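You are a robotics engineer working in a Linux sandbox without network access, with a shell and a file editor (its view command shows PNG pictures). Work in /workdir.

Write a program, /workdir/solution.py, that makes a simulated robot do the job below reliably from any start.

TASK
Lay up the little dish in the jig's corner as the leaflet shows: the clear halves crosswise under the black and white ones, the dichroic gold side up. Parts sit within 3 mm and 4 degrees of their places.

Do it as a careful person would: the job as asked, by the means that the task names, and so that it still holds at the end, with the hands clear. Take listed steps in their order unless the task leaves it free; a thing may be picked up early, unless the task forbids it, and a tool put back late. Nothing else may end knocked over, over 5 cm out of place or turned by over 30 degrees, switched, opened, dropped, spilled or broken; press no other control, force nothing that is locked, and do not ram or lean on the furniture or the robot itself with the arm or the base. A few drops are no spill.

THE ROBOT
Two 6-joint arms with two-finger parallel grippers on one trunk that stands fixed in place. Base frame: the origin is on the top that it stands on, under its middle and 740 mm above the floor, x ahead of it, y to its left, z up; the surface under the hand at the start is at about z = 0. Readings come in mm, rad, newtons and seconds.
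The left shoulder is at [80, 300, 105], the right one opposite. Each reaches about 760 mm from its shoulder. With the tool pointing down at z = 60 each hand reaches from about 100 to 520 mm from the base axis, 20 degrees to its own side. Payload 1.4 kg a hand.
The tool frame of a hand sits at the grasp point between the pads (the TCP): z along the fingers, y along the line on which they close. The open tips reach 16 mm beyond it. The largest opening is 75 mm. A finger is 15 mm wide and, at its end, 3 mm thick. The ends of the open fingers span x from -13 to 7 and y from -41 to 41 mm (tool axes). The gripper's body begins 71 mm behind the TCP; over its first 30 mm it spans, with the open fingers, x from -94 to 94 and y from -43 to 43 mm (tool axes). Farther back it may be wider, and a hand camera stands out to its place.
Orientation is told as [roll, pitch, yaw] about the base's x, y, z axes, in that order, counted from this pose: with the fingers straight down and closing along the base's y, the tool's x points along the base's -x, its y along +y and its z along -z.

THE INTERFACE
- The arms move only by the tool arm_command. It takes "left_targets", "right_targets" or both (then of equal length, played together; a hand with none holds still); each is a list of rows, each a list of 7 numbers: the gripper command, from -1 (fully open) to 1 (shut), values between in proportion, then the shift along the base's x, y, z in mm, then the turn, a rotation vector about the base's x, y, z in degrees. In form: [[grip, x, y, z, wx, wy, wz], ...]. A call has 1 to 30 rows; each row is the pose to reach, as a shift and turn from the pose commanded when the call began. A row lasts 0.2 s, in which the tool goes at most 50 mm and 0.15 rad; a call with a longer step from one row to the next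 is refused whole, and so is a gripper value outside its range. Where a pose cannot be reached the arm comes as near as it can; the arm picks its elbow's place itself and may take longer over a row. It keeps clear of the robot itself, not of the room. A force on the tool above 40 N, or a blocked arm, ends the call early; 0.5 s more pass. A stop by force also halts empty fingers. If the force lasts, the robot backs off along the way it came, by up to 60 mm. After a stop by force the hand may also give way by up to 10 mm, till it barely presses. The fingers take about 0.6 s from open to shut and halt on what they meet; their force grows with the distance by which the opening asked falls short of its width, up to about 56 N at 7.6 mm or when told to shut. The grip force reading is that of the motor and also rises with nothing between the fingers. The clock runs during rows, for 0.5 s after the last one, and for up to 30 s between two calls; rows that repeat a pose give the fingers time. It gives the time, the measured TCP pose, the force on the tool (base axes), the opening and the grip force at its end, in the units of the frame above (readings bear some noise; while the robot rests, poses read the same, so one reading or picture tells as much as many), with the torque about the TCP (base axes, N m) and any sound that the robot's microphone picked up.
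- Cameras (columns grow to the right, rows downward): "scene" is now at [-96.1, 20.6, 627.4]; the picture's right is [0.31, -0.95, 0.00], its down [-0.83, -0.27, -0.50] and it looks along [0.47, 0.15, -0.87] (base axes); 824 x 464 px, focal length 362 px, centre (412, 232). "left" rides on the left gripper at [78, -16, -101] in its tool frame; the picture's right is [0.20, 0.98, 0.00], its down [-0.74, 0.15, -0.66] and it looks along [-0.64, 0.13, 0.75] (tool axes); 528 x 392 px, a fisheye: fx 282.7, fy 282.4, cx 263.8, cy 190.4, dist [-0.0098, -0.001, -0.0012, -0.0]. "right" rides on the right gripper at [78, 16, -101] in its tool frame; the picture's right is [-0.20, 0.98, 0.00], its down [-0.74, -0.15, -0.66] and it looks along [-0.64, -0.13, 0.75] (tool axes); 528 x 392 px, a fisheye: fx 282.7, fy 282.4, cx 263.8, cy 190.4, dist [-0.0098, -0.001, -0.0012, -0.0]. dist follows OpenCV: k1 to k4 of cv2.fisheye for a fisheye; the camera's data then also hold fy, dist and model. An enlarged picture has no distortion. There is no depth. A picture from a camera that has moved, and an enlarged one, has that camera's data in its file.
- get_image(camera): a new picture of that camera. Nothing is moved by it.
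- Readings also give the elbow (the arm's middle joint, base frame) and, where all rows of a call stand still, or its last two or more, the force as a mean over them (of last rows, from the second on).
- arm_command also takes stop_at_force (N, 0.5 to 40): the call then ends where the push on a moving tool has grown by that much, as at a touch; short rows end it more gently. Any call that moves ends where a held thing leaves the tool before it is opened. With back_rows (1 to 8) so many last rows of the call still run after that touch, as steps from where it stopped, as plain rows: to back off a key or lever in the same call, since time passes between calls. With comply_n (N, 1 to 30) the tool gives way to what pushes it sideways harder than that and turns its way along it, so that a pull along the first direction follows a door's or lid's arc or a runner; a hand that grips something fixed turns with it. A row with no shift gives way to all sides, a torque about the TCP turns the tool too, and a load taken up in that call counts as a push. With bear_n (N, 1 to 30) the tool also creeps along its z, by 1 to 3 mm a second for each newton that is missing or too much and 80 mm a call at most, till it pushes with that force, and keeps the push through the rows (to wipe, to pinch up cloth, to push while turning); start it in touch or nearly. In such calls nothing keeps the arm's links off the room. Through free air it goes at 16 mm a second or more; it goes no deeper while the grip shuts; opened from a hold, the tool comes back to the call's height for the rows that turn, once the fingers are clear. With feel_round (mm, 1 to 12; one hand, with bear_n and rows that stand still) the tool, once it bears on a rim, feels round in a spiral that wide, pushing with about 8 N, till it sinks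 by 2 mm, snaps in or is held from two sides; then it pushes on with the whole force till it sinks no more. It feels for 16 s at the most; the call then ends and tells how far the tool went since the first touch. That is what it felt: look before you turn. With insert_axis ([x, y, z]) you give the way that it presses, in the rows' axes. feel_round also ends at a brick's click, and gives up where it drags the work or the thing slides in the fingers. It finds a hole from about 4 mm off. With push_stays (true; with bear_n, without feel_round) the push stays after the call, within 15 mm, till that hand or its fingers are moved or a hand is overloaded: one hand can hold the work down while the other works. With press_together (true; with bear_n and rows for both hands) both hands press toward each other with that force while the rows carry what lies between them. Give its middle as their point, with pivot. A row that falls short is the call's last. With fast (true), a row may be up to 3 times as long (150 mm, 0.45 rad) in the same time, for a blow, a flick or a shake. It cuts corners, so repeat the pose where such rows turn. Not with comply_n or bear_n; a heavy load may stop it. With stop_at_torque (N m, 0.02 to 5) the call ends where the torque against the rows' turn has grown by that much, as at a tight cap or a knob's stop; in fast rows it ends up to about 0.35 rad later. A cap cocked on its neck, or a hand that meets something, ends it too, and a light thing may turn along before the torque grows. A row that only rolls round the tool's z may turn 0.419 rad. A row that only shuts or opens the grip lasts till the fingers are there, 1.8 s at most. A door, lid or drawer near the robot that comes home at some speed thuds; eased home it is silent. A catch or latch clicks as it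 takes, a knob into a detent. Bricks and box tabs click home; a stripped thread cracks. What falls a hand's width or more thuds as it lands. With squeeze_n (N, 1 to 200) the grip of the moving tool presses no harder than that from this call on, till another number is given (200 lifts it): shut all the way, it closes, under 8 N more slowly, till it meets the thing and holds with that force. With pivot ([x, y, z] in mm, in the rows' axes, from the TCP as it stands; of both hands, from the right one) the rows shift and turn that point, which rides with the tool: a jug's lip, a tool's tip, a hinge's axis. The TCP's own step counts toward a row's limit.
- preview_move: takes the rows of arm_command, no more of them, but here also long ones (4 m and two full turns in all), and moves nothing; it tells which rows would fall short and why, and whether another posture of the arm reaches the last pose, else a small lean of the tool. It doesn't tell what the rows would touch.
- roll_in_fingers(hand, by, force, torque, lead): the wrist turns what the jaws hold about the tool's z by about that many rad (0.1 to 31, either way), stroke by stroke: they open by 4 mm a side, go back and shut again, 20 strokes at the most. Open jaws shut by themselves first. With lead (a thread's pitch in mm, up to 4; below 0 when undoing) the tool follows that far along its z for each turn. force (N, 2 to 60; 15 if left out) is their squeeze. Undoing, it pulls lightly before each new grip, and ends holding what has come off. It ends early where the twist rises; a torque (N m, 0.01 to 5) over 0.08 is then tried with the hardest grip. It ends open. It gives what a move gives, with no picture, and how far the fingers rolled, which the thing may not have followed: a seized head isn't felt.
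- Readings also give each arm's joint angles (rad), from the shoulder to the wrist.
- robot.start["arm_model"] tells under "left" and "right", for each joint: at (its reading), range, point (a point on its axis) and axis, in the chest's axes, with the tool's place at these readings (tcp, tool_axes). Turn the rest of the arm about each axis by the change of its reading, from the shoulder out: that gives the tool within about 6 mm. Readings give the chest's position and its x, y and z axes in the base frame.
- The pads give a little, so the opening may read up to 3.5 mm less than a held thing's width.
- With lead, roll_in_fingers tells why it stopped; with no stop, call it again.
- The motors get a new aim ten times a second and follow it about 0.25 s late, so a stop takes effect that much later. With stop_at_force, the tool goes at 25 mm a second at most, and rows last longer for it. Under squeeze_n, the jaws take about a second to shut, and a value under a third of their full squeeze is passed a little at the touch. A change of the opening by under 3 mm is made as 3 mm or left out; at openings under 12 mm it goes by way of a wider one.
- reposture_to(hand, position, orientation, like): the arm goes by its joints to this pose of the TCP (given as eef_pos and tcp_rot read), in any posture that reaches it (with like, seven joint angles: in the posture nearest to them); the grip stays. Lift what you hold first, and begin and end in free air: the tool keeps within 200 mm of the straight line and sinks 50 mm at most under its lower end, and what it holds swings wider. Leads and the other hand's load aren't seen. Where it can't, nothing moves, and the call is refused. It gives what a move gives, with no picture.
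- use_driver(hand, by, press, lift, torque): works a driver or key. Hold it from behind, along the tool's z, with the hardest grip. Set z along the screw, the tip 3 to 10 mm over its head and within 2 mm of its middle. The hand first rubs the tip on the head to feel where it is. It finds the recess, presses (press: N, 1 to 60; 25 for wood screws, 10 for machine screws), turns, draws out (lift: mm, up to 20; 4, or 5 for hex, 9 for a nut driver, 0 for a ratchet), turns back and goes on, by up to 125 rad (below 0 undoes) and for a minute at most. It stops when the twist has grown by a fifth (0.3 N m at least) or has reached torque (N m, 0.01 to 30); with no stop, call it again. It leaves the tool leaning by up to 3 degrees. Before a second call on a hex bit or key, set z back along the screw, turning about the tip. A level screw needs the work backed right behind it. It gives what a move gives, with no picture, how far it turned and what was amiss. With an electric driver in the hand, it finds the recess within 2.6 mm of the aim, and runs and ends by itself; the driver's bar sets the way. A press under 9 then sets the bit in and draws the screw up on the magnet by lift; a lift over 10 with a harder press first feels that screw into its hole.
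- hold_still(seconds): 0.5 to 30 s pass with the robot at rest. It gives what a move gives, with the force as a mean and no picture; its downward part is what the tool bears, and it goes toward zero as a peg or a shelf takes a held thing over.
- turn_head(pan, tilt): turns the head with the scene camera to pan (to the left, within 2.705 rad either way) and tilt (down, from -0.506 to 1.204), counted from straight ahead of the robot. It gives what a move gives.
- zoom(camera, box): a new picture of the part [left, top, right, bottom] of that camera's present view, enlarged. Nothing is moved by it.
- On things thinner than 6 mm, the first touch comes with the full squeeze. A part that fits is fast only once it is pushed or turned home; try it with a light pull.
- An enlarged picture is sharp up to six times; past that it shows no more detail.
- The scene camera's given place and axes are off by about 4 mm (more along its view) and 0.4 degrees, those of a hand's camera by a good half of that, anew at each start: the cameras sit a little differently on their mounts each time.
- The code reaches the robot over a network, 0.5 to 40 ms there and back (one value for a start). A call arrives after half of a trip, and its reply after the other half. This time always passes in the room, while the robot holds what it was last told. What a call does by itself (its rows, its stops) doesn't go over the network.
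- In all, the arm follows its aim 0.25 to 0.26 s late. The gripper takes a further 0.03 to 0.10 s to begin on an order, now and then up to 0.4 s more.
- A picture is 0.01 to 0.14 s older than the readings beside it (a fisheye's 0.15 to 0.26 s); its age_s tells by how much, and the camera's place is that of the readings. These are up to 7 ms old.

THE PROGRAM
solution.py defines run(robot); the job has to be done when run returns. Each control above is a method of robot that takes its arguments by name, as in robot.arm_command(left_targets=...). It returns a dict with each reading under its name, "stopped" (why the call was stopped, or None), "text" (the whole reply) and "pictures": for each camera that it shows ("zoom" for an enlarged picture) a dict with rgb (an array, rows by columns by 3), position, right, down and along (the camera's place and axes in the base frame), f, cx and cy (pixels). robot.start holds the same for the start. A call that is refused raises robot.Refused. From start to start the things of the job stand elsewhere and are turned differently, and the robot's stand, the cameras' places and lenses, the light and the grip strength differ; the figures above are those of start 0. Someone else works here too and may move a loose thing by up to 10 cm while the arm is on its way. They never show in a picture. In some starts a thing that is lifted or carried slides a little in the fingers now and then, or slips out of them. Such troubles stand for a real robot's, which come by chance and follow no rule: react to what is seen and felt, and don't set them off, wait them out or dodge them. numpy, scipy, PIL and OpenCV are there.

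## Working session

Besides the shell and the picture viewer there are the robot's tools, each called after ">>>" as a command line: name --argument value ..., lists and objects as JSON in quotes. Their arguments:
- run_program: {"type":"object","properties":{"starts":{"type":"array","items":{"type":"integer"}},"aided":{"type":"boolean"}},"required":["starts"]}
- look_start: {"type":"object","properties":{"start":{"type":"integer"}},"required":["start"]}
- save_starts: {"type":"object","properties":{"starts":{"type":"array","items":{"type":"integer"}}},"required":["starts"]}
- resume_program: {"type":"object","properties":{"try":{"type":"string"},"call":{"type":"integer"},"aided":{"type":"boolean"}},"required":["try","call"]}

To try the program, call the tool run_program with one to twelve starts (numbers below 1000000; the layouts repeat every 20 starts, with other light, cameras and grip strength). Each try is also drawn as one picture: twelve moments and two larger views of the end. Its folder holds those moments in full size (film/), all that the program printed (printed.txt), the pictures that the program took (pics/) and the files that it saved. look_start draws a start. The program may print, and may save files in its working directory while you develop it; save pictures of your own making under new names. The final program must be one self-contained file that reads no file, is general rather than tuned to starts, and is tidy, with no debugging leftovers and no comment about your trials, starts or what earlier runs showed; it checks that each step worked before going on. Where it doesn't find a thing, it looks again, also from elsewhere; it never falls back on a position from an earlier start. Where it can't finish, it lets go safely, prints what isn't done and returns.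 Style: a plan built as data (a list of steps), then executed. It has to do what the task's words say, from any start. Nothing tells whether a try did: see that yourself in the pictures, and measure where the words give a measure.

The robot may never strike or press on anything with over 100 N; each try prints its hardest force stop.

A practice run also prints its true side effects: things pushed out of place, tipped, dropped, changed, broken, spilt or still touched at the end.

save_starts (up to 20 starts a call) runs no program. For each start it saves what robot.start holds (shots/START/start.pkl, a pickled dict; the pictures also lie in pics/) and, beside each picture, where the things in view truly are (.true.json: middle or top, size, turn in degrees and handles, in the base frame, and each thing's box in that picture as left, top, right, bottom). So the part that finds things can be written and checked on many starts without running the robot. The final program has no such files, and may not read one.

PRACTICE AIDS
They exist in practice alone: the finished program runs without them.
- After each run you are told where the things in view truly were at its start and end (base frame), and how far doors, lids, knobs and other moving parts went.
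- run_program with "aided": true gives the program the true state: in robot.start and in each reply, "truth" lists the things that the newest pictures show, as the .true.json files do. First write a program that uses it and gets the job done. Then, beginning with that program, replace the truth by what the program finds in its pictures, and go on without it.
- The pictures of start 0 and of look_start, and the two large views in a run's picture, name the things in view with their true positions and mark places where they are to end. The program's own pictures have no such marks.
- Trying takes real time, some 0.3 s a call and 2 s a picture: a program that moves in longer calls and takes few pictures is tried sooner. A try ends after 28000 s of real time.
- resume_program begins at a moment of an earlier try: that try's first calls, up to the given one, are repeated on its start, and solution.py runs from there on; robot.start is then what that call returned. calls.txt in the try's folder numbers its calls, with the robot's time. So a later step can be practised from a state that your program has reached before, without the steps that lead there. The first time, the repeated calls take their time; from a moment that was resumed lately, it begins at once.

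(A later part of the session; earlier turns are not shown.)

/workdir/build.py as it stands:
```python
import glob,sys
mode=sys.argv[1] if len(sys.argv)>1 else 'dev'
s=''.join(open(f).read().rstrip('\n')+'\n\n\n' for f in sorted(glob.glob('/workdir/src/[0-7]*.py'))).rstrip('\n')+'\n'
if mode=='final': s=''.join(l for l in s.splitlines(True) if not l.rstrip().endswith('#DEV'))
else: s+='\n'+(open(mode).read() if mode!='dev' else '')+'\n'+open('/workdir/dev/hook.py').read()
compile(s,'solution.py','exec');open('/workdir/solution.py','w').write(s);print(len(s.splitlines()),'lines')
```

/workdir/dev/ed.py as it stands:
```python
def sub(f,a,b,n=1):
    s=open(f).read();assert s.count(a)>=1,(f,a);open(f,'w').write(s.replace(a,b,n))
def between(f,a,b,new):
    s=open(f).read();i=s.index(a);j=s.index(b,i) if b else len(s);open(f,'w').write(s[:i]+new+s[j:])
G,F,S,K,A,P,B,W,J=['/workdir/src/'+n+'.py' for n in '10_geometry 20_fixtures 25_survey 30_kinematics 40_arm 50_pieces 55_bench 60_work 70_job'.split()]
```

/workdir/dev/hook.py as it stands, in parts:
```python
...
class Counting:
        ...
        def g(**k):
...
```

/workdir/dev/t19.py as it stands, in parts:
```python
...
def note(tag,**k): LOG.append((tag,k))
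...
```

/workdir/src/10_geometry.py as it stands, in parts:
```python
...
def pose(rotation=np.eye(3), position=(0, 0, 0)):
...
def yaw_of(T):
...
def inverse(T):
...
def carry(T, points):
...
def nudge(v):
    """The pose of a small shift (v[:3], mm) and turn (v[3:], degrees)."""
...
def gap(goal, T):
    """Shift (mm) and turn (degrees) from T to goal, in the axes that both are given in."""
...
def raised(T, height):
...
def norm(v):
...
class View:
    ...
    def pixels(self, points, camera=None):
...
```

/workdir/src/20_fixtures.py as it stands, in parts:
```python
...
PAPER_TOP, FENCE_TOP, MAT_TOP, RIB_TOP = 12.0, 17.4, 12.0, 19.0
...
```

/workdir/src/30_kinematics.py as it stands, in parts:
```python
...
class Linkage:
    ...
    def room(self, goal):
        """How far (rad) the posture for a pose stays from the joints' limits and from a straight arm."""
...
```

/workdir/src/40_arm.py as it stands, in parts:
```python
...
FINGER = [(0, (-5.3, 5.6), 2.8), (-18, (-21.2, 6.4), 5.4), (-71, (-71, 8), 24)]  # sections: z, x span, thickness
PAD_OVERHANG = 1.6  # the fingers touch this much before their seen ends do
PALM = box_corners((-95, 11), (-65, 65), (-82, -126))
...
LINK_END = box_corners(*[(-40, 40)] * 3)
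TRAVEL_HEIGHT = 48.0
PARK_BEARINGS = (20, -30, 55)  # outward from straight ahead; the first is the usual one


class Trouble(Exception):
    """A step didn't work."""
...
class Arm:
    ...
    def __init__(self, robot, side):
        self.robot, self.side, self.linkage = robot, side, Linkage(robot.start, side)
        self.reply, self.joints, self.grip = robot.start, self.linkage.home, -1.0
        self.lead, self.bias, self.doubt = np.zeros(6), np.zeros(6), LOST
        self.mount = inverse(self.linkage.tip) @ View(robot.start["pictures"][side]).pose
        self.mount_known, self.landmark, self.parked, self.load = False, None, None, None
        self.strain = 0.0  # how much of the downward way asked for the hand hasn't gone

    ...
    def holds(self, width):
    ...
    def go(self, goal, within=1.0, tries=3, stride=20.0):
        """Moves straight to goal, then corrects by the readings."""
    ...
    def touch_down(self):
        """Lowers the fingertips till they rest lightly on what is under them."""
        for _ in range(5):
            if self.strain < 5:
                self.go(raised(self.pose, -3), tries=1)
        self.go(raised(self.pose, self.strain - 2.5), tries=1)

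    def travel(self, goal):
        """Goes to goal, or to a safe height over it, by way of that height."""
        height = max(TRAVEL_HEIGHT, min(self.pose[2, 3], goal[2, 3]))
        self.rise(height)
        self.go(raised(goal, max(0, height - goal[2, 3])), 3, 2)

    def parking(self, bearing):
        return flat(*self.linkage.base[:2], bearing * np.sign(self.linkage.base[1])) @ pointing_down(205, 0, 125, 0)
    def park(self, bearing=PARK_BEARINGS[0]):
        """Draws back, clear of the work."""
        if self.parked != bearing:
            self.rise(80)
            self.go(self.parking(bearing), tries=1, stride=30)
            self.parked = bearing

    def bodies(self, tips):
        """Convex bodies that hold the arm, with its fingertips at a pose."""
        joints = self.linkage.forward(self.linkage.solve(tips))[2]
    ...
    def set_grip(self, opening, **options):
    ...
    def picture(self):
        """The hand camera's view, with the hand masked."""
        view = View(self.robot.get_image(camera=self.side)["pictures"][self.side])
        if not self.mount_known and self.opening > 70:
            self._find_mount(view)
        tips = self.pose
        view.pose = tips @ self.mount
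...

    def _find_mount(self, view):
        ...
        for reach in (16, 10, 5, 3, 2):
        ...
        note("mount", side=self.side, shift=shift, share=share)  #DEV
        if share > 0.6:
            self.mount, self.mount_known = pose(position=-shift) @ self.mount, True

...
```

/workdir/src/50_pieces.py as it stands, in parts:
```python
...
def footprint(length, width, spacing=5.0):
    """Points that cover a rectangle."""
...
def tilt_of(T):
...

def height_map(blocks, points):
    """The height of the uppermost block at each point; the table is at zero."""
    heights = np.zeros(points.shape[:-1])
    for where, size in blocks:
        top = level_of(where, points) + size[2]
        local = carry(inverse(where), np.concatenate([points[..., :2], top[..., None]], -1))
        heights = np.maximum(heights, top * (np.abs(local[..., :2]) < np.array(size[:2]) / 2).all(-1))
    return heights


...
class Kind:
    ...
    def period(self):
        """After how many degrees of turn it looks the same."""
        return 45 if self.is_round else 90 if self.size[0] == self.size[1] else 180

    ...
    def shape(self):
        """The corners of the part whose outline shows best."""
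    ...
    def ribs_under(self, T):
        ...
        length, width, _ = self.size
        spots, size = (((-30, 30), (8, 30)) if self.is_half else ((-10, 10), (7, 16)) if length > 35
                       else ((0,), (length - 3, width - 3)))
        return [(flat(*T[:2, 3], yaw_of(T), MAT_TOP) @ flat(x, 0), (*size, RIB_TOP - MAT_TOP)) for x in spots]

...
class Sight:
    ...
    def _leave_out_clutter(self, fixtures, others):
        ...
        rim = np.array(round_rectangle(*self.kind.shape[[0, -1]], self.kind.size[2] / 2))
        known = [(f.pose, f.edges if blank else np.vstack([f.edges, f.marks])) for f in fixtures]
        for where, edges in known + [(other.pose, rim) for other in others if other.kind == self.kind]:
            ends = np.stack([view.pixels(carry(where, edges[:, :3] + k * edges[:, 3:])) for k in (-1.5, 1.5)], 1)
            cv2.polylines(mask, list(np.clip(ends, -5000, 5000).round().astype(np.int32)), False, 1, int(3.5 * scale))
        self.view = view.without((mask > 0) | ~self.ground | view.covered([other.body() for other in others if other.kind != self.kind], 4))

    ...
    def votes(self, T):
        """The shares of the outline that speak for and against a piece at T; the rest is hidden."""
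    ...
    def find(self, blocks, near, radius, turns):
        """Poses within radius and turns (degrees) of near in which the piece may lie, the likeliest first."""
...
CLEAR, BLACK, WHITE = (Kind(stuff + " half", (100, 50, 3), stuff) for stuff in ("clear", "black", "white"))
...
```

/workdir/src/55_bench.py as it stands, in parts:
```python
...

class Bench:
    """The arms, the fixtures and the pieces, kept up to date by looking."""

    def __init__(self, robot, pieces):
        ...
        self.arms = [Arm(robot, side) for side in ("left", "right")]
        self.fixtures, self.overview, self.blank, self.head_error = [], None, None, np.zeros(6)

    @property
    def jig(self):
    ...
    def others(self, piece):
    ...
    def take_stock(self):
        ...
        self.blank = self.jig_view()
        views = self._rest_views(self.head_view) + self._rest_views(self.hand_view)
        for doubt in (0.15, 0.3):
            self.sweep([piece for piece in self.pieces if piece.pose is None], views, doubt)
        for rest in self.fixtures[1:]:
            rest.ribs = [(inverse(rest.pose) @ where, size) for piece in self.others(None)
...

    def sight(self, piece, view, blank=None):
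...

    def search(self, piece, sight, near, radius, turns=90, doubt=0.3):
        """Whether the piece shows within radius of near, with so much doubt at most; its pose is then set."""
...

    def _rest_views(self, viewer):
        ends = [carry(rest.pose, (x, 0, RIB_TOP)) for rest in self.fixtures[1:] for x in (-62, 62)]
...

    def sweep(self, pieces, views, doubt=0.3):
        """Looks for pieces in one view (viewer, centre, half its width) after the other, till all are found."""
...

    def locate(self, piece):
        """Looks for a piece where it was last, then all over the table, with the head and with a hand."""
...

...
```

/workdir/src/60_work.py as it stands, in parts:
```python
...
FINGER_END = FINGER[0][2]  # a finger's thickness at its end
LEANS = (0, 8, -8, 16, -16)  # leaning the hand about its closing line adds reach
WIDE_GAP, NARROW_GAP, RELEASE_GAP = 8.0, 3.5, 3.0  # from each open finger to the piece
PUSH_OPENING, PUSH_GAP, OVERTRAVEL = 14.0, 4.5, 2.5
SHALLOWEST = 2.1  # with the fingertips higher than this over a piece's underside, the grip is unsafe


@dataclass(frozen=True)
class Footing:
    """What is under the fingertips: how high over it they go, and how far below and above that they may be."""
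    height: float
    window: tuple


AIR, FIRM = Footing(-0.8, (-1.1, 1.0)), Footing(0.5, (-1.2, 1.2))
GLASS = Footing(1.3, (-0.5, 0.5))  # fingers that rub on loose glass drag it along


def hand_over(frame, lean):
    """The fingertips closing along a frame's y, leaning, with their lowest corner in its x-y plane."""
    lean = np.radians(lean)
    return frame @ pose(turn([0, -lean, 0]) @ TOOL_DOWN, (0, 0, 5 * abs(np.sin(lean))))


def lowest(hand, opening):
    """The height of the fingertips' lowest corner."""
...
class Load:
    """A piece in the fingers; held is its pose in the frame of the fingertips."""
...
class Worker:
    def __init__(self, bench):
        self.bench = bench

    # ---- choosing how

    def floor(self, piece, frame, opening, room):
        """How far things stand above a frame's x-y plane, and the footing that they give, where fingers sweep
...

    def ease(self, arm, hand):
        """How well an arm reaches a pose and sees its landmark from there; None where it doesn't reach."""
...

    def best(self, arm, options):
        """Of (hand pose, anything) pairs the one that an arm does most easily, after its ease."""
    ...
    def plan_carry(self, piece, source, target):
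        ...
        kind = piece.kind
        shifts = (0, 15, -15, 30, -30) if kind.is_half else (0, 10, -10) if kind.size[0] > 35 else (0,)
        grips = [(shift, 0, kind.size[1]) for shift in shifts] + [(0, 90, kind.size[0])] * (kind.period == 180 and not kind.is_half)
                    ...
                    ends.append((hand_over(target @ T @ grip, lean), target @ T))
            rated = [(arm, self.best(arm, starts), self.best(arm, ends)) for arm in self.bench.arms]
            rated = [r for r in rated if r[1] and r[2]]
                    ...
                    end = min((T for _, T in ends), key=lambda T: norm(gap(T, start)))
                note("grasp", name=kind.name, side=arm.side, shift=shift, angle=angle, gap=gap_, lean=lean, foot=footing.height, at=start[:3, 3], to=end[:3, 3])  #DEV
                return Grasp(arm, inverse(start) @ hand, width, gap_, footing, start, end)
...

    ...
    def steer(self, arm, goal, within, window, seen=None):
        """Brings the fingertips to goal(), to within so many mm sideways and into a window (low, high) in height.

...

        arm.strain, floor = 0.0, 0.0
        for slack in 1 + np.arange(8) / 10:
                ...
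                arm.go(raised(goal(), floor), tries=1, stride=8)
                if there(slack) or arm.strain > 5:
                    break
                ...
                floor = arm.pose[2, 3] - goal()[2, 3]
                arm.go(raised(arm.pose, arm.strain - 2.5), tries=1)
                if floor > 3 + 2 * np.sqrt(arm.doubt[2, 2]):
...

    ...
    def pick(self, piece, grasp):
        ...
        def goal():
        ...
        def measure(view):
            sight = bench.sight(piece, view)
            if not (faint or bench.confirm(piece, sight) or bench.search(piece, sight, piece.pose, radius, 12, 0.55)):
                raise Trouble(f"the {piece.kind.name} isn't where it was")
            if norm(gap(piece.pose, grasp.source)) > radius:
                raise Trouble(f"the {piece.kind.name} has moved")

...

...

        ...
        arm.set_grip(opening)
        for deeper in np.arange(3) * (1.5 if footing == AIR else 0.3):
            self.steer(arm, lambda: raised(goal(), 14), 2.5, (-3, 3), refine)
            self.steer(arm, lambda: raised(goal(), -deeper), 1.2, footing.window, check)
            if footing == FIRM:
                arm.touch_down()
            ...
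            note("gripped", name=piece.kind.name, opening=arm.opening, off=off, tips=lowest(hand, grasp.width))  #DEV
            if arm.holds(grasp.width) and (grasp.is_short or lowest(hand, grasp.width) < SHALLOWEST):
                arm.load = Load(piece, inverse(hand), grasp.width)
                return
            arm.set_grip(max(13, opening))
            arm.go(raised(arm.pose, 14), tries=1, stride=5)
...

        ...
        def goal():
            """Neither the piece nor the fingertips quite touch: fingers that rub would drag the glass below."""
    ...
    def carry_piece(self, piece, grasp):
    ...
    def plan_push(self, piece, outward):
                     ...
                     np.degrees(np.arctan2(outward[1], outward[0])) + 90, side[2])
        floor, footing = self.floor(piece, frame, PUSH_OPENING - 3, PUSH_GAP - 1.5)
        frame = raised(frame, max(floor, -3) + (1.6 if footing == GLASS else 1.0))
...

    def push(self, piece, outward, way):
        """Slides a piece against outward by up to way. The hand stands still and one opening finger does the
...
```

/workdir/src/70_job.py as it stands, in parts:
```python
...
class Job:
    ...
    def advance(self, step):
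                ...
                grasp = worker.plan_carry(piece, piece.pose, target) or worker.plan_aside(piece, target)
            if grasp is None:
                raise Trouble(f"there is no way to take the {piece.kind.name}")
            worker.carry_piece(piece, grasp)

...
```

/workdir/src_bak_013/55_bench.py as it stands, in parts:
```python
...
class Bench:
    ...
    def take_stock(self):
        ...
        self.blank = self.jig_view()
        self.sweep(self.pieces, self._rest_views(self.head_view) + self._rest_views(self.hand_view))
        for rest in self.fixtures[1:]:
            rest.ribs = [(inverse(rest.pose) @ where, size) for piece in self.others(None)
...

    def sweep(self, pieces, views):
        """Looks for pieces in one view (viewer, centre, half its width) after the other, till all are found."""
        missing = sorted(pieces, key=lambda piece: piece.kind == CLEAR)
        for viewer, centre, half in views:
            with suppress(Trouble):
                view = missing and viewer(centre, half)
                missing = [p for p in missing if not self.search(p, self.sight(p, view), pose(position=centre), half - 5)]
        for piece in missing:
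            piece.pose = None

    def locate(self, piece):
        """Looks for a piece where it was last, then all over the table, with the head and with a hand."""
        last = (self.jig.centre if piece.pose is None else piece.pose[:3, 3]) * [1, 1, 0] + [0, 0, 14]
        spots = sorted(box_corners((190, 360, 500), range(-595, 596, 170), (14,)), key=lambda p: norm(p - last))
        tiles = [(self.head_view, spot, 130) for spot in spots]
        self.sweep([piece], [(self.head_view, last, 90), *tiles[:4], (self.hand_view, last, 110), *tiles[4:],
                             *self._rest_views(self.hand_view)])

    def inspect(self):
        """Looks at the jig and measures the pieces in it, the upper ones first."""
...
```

View /workdir/dev/a.png

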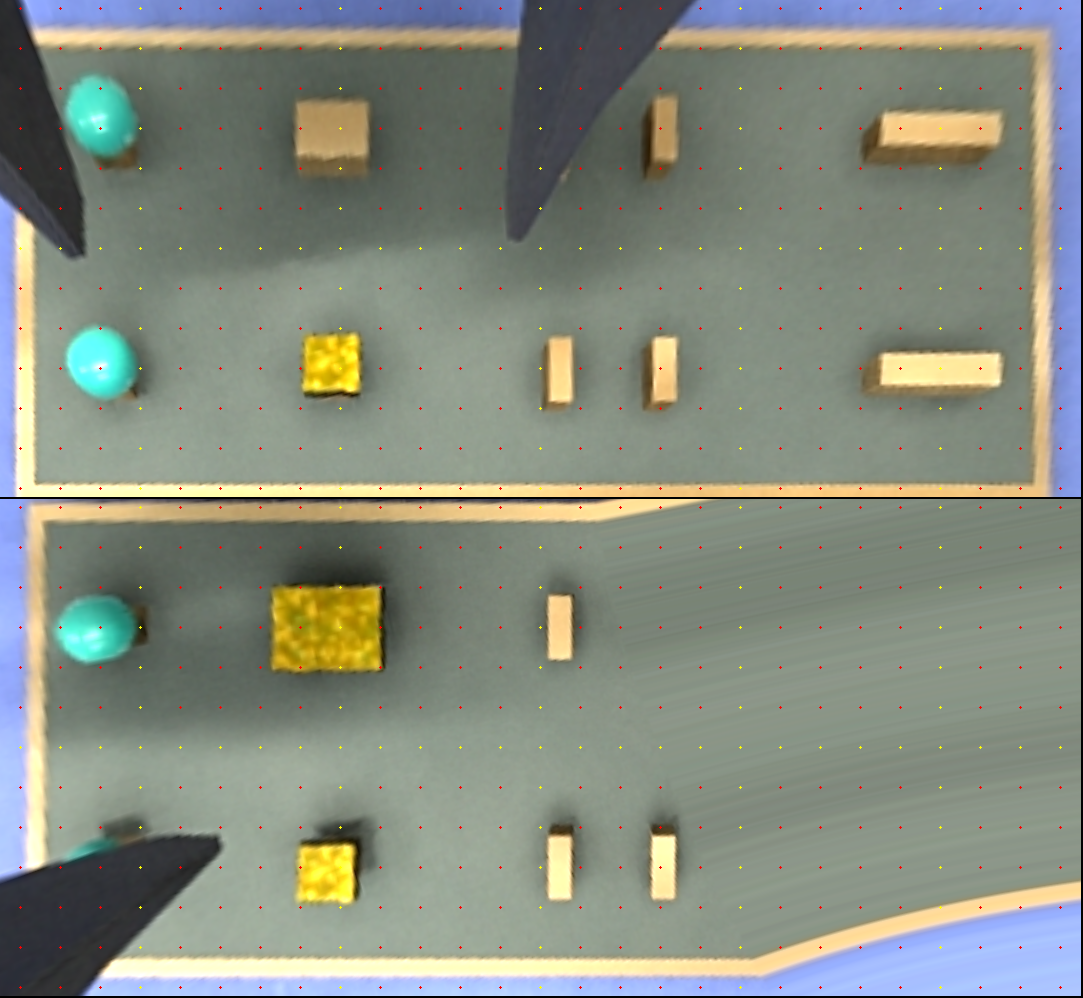

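```bash
cd /workdir && cat > dev/e1.py <<'EOF'
exec(open('/workdir/dev/ed.py').read())
# ribs, grown blocks
sub(P,'''def height_map(blocks, points):
    """The height of the uppermost block at each point; the table is at zero."""''','''def height_map(blocks, points, grow=0.0):
    """The height of the uppermost block at each point or within grow of it; the table is at zero."""''')
sub(P,"np.array(size[:2]) / 2).all(-1))","np.array(size[:2]) / 2 + grow).all(-1))")
sub(P,'''((-10, 10), (7, 16)) if length > 35
                       else ((0,), (length - 3, width - 3)))''','''((-13, 13), (6, 16)) if length > 35
                       else ((0,), (0.65 * length, 0.65 * width)))''')
sub(P,"return 45 if self.is_round","return 30 if self.is_round")
# wider mask round the fixtures' outlines
sub(P,'''        known = [(f.pose, f.edges if blank else np.vstack([f.edges, f.marks])) for f in fixtures]
        for where, edges in known + [(other.pose, rim) for other in others if other.kind == self.kind]:
            ends = np.stack([view.pixels(carry(where, edges[:, :3] + k * edges[:, 3:])) for k in (-1.5, 1.5)], 1)
            cv2.polylines(mask, list(np.clip(ends, -5000, 5000).round().astype(np.int32)), False, 1, int(3.5 * scale))
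''','''        known = [(f.pose, f.edges if blank else np.vstack([f.edges, f.marks]), 3.5) for f in fixtures]
        shadows = [(f.pose, f.edges[f.edges[:, 2] < 1], 8) for f in fixtures]
        for where, edges, width in known + shadows + [(other.pose, rim, 3.5) for other in others if other.kind == self.kind]:
            ends = np.stack([view.pixels(carry(where, edges[:, :3] + k * edges[:, 3:])) for k in (-1.5, 1.5)], 1)
            cv2.polylines(mask, list(np.clip(ends, -5000, 5000).round().astype(np.int32)), False, 1, int(width * scale))
''')
# arm
sub(A,"PAD_OVERHANG = 1.6","FINGER_EDGE = [(5.6, 0), (0, 0)] + [(-5.3 + 0.88 * z, z) for z in range(0, -25, -4)]  # x and z along its end and back\nPAD_OVERHANG = 1.6")
sub(A,"TRAVEL_HEIGHT = 48.0\n","TRAVEL_HEIGHT = 48.0\nTOUCH, LIGHT_TOUCH = 5.5, 2.5  # the strain that tells of a touch, and the strain at which the hand rests lightly\n")
sub(A,'''        self.mount_known, self.landmark, self.parked, self.load = False, None, None, None
''','''        self.mount_match, self.landmark, self.parked, self.load = 0.6, None, None, None
''')
sub(A,'''            if self.strain < 5:
                self.go(raised(self.pose, -3), tries=1)
        self.go(raised(self.pose, self.strain - 2.5), tries=1)''','''            if self.strain < TOUCH:
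                self.go(raised(self.pose, -3), tries=1)
        self.go(raised(self.pose, self.strain - LIGHT_TOUCH), tries=1)''')
sub(A,'''        self.go(raised(goal, max(0, height - goal[2, 3])), 3, 2)
''','''        self.go(raised(goal, max(0, height - goal[2, 3])), 3, 2)
        self.strain = 0.0
''')
sub(A,'''            self.parked = bearing
''','''            self.parked = bearing
            if self.mount_match <= 0.6:
                self.picture()
''')
sub(A,"if not self.mount_known and self.opening > 70:","if self.mount_match < 0.8 and self.opening > 70:")
sub(A,'''        if share > 0.6:
            self.mount, self.mount_known = pose(position=-shift) @ self.mount, True''','''        if share > self.mount_match:
            self.mount, self.mount_match = pose(position=-shift) @ self.mount, share''')
# bench
between(B,"    def search(self","    def _rest_views",'''    def likeliest(self, piece, sight, near, radius, turns=90):
        """The piece's likeliest pose within radius of near, and the shares of its outline for and against that."""
        twins = [other.pose for other in self.others(piece) if other.kind == piece.kind]
        for T in sight.find(self.blocks(piece, True), near, radius, turns):
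            if all(norm(gap(T, twin)[:2]) > 10 for twin in twins):
                note("search", name=piece.kind.name, radius=radius, pro=sight.votes(T)[0], contra=sight.votes(T)[1], at=T[:3, 3], yaw=yaw_of(T), tilt=tilt_of(T), pose=T)  #DEV
                return (T, *sight.votes(T))
        return near, 0.0, 1.0

    def search(self, piece, sight, near, radius, turns=90, doubt=0.3):
        """Whether the piece shows within radius of near, with so much doubt at most; its pose is then set."""
        T, pro, contra = self.likeliest(piece, sight, near, radius, turns)
        shows = pro > GLIMPSE and contra < (min(0.55, 2 * doubt) if piece.kind == CLEAR else doubt) * pro
        if sight.blank and abs(T[2, 3] - PAPER_TOP) < 1:  # in the corner, the fences and its twin hide most sides
            shows = shows or pro > max(0.07, 5 * contra)
        piece.pose = T if shows else piece.pose
        return shows

''')
between(B,"    def sweep(self","    def locate",'''    def sweep(self, pieces, views):
        """Looks for pieces in one view (viewer, centre, half its width) after the other, till all are plain to see.
        For those that never are, the best glimpse will do that a closer look hasn't yet belied."""
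        missing = {piece: [] for piece in sorted(pieces, key=lambda piece: piece.kind == CLEAR)}
        for viewer, centre, half in views:
            with suppress(Trouble):
                view = missing and viewer(centre, half)
                for piece in list(missing):
                    T, pro, contra = self.likeliest(piece, self.sight(piece, view), pose(position=centre), half - 5)
                    if pro - 2 * contra > PLAIN:
                        piece.pose = T
                        del missing[piece]
                    elif pro > GLIMPSE and all(norm(gap(T, wrong)[:2]) > 15 for wrong in self.belied):
                        missing[piece].append((2 * contra - pro, view, T))
        for piece, glimpses in missing.items():
            if not any(self.search(piece, self.sight(piece, view), T, 10, 12) for _, view, T in sorted(glimpses, key=lambda g: g[0])):
                piece.pose = None

''')
sub(B,'''        views = self._rest_views(self.head_view) + self._rest_views(self.hand_view)
        for doubt in (0.15, 0.3):
            self.sweep([piece for piece in self.pieces if piece.pose is None], views, doubt)
''','''        self.sweep(self.pieces, self._rest_views(self.head_view) + self._rest_views(self.hand_view))
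''')
sub(B,'''
class Bench:''','''
PLAIN, GLIMPSE = 0.68, 0.42  # shares of a piece's outline that have to show


class Bench:''')
sub(B,"None, None, np.zeros(6)\n","None, None, np.zeros(6)\n        self.belied = []  # poses at which a hand didn't see the piece that it came for\n")
# worker
sub(W,"SHALLOWEST = 2.1  # with the fingertips higher than this over a piece's underside, the grip is unsafe\n","MARGIN = 2.5  # round the fingers, where there is a choice\n")
between(W,"@dataclass(frozen=True)\nclass Footing","def hand_over",'''@dataclass(frozen=True)
class Footing:
    """What is under the fingertips. They go to height over it, give or take window; after a miss they try a step
    further, and higher than shallowest over a piece's underside their grip is unsafe."""
    height: float
    window: tuple
    step: float
    shallowest: float


AIR, FIRM = Footing(-1.6, (-1.0, 1.0), 1.5, 0.5), Footing(0.5, (-1.2, 1.2), 0.3, 2.1)
GLASS = Footing(1.3, (-0.5, 0.5), 0.3, 2.1)  # fingers that rub on loose glass drag it along


''')
sub(W,"        self.bench = bench\n","        self.bench = bench\n        self.snags = []  # poses of a hand in which it failed to get hold of a piece\n")
between(W,"    def floor(self","    def ease",'''    def floor(self, piece, hand, opening, room):
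        """For fingers that close from room further out: how far things reach above them, the footing that those
        give, and whether anything higher is within the margin."""
        reach = opening / 2 + np.linspace(1.5, room + FINGER_END, 6)
        points = carry(hand, [(x, y, z) for x, z in FINGER_EDGE for y in (*-reach, *reach)])
        fixed, blocks = self.bench.fixed, self.bench.blocks(piece)
        firm, floor, near = ((height_map(things, points, grow) - points[:, 2]).max()
                             for things, grow in ((fixed, 0), (blocks, 0), (blocks, MARGIN)))
        return floor, AIR if floor < -2 else GLASS if floor > firm else FIRM, near > max(floor, -3.5) + 1.5

    def snags_at(self, hand):
        return sum(norm(gap(hand, snag)[:3]) < 5 and norm(gap(hand, snag)[3:]) < 22 for snag in self.snags)

''')
between(W,"        shifts = (0, 15","            rated = [(arm, self.best",'''        shifts = (0, 15, -15, 30, -30) if kind.is_half else (0, 10, -10) if kind.size[0] > 35 else (0, 3, -3)
        grips = [(shift, 0, kind.size[1]) for shift in shifts] + [(0, 90, kind.size[0])] * (kind.period == 180 and not kind.is_half)
        turns = [flat(0, 0, angle) for angle in range(0, 360, kind.period)]
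        for (shift, angle, width), gap_, lean, risk in sorted(product(grips, (WIDE_GAP, NARROW_GAP), LEANS, range(3)), key=lambda o: (
                abs(o[0][0]) / kind.size[0] * 15 + o[0][1] / 45 + (WIDE_GAP - o[1]) / 2 + abs(o[2]) / 10 + 6 * o[3])):
            grip, starts, ends = flat(shift, 0, angle), [], []
            for T in turns:
                hand = hand_over(source @ T @ grip, lean)
                floor, footing, tight = self.floor(piece, hand, width, gap_)
                if floor < 1 and (footing, gap_) != (GLASS, WIDE_GAP) and tight + self.snags_at(hand) <= risk:
                    deeper = kind.is_round and footing == AIR  # fingers that meet a dome ride up on it
                    starts.append((raised(hand, max(floor, 0) + footing.height - deeper), (source @ T, footing)))
                hand = hand_over(target @ T @ grip, lean)
                floor, _, tight = self.floor(piece, hand, width, RELEASE_GAP)
                if floor < 1.3 and tight <= risk:
                    ends.append((hand, target @ T))
''')
sub(W,"lean=lean, foot=","lean=lean, risk=risk, foot=")
sub(W,"arm.strain, floor = 0.0, 0.0","arm.strain, floor = min(arm.strain, 0.0), 0.0")
sub(W,"arm.strain > 5:","arm.strain > TOUCH:",2)
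sub(W,"arm.strain - 2.5","arm.strain - LIGHT_TOUCH")
sub(W,'''radius, 12, 0.55)):
''','''radius, 12, 0.55)):
                bench.belied.append(piece.pose)
''')
between(W,"        for deeper in np.arange(3)","            if footing == FIRM:",'''        self.snags.append(goal())
        deeper = 0.0
        for _ in range(3):
            self.steer(arm, lambda: raised(goal(), 14), 2.5, (-3, 3), refine)
            self.steer(arm, lambda: raised(goal(), -deeper), 1.2, footing.window, check)
''')
between(W,"            if arm.holds(grasp.width) and","            arm.set_grip(max(13, opening))",'''            if arm.holds(grasp.width) and (grasp.is_short or lowest(hand, grasp.width) < footing.shallowest):
                arm.load = Load(piece, inverse(hand), grasp.width)
                self.snags.pop()
                return
            deeper += footing.step * (-1 if arm.opening > grasp.width + 1.5 else 1)
''')
between(W,"        floor, footing = self.floor(piece, frame, PUSH","    def push(",'''        for lean in LEANS:
            options = []
            for T in (flat(0, 0, angle) for angle in (0, 180)):
                floor, footing, _ = self.floor(piece, hand_over(frame @ T, lean), PUSH_OPENING - 3, PUSH_GAP - 1.5)
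                height, roll = (1.6, -2.0) if footing == GLASS else (1.0, 0.0)  # the idle finger stays off the glass
                if floor < 1:
                    options.append((hand_over(frame @ nudge([0, 0, max(floor, -3) + height, roll, 0, 0]) @ T, lean), footing))
            rated = [(self.best(arm, options), arm) for arm in self.bench.arms]
            rated = [(best[0] + 0.5 * (not arm.parked), arm, *best[1:]) for best, arm in rated if best]
            if rated:
                return (*max(rated, key=lambda r: r[0])[1:], side)
        return None

''')
open(W,'a').write('''
    def shove(self, piece):
        """Slides a piece that the fingers can't get round toward where it has most room. Returns whether it could."""
        def crowding(outward):
            T = pose(position=-SHOVE * outward) @ piece.pose
            areas = (carry(T, footprint(*np.add(piece.kind.size[:2], grow), 3)) for grow in (-2, 20))
            return sum((height_map(self.bench.blocks(piece), area) > T[2, 3] + 1).mean() for area in areas)

        sides = [flat(0, 0, yaw_of(piece.pose) + angle)[:3, 0] for angle in range(0, 360, min(piece.kind.period, 90))]
        return any(self.push(piece, outward, SHOVE) for outward in sorted(sides, key=crowding))
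''')
sub(W,"OVERTRAVEL = 14.0, 4.5, 2.5","OVERTRAVEL, SHOVE = 14.0, 4.5, 2.5, 10.0")
sub(J,'''            if grasp is None:
                raise Trouble(f"there is no way to take the {piece.kind.name}")
            worker.carry_piece(piece, grasp)''','''            if grasp:
                worker.carry_piece(piece, grasp)
            elif not worker.shove(piece):
                raise Trouble(f"there is no way to take the {piece.kind.name}")''')
EOF
python3 dev/e1.py && python3 build.py && time python3 dev/t19.py
```

```text
1742 lines
0 [390. 250.] Lll Lll Ll2l Lll L L Ll8 L Ll-8 Rl-16 3s
1 [390. 100.] Lrl Lll Ll2l Rrr Rl16 Rl8 Rl16 Rl8 R R 1s
2 [390.  50.] Lrl Lrr Lr2l Rrr Rl8 R R R R R 1s
3 [390. 250.] Lll Lll Ll2l Lll L L L L L L 1s
4 [390. 150.] Lll Lll Ll2l Llr L L Ll16 Rl-8 R R 1s
5 [390.  50.] Lrl Lrr Lr2l Rrr Rl8 R R R R R 1s
6 [340. 100.] Lll Llr Ll2l Rlr Rl8 R Rl8 R R R 1s
7 [ 390. -150.] Rrr Rrr Rr2r Rrr R R R R R R 1s
8 [390. 100.] Lrl Lll Ll2l Rrr Rl16 Rl8 Rl16 Rl8 R R 1s
9 [390. 100.] Lrl Lll Ll2l Rrr Rl16 Rl8 Rl16 Rl8 R R 1s
10 [390. 250.] Lll Lll Ll2l Lll L L Ll8 L Ll-16 L 2s
11 [390. 250.] Lll Lll Ll2l Lll Ll8 L Ll16 L --[r[-62. -35.]ll0]0s Rl-16 13s
12 [390.  50.] Lrl Lrr Lr2l Rrr Rl8 R R R R R 1s
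13 [ 390. -150.] Rrr Rrr Rr2r Rrr R R R R R R 1s
14 [340. 100.] Lll Llr Ll2l Rlr Rl8 R Rl8 R R R 1s
15 [390.  50.] Lrl Lrr Lr2l Rrr Rl8 R R R R R 1s
16 [ 390. -150.] Rrr Rrr Rr2r Rrr R R R R R R 1s
17 [390. 200.] Lll Lll Ll2l Lll Ll16 Ll8 La90l-16 Ll-8 Rl-16 Rl-8 3s
18 [390. 100.] Lrl Lll Ll2l Rrr Rl16 Rl8 Rl16 Rl8 R R 1s
19 [390. 200.] Lll Lll Ll2l Lll L L Ll16 Ll16 Rl-16 Rl-8 3s
real	0m37.301s
user	0m37.218s
sys	0m0.177s
```

```bash
cd /workdir && cat > dev/e2.py <<'EOF'
exec(open('/workdir/dev/ed.py').read())
sub(P,'''    heights = np.zeros(points.shape[:-1])
    for where, size in blocks:
''','''    heights, xy = np.zeros(points.shape[:-1]), points.reshape(-1, 3)[:, :2]
    (x, y), radius = xy.mean(0), norm(np.ptp(xy, axis=0)) + 2 * grow
    for where, size in blocks:
        if np.hypot(where[0, 3] - x, where[1, 3] - y) > radius + (size[0] + size[1]) / 2:
            continue
''')
EOF
python3 dev/e2.py && python3 build.py && time python3 dev/t19.py | sed -n '1p;12p;18p'
```

```text
1745 lines
0 [390. 250.] Lll Lll Ll2l Lll L L Ll8 L Ll-8 Rl-16 2s
11 [390. 250.] Lll Lll Ll2l Lll Ll8 L Ll16 L --[r[-62. -35.]ll0]0s Rl-16 9s
17 [390. 200.] Lll Lll Ll2l Lll Ll16 Ll8 La90l-16 Ll-8 Rl-16 Rl-8 3s
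real	0m27.840s
user	0m27.862s
sys	0m0.148s
```

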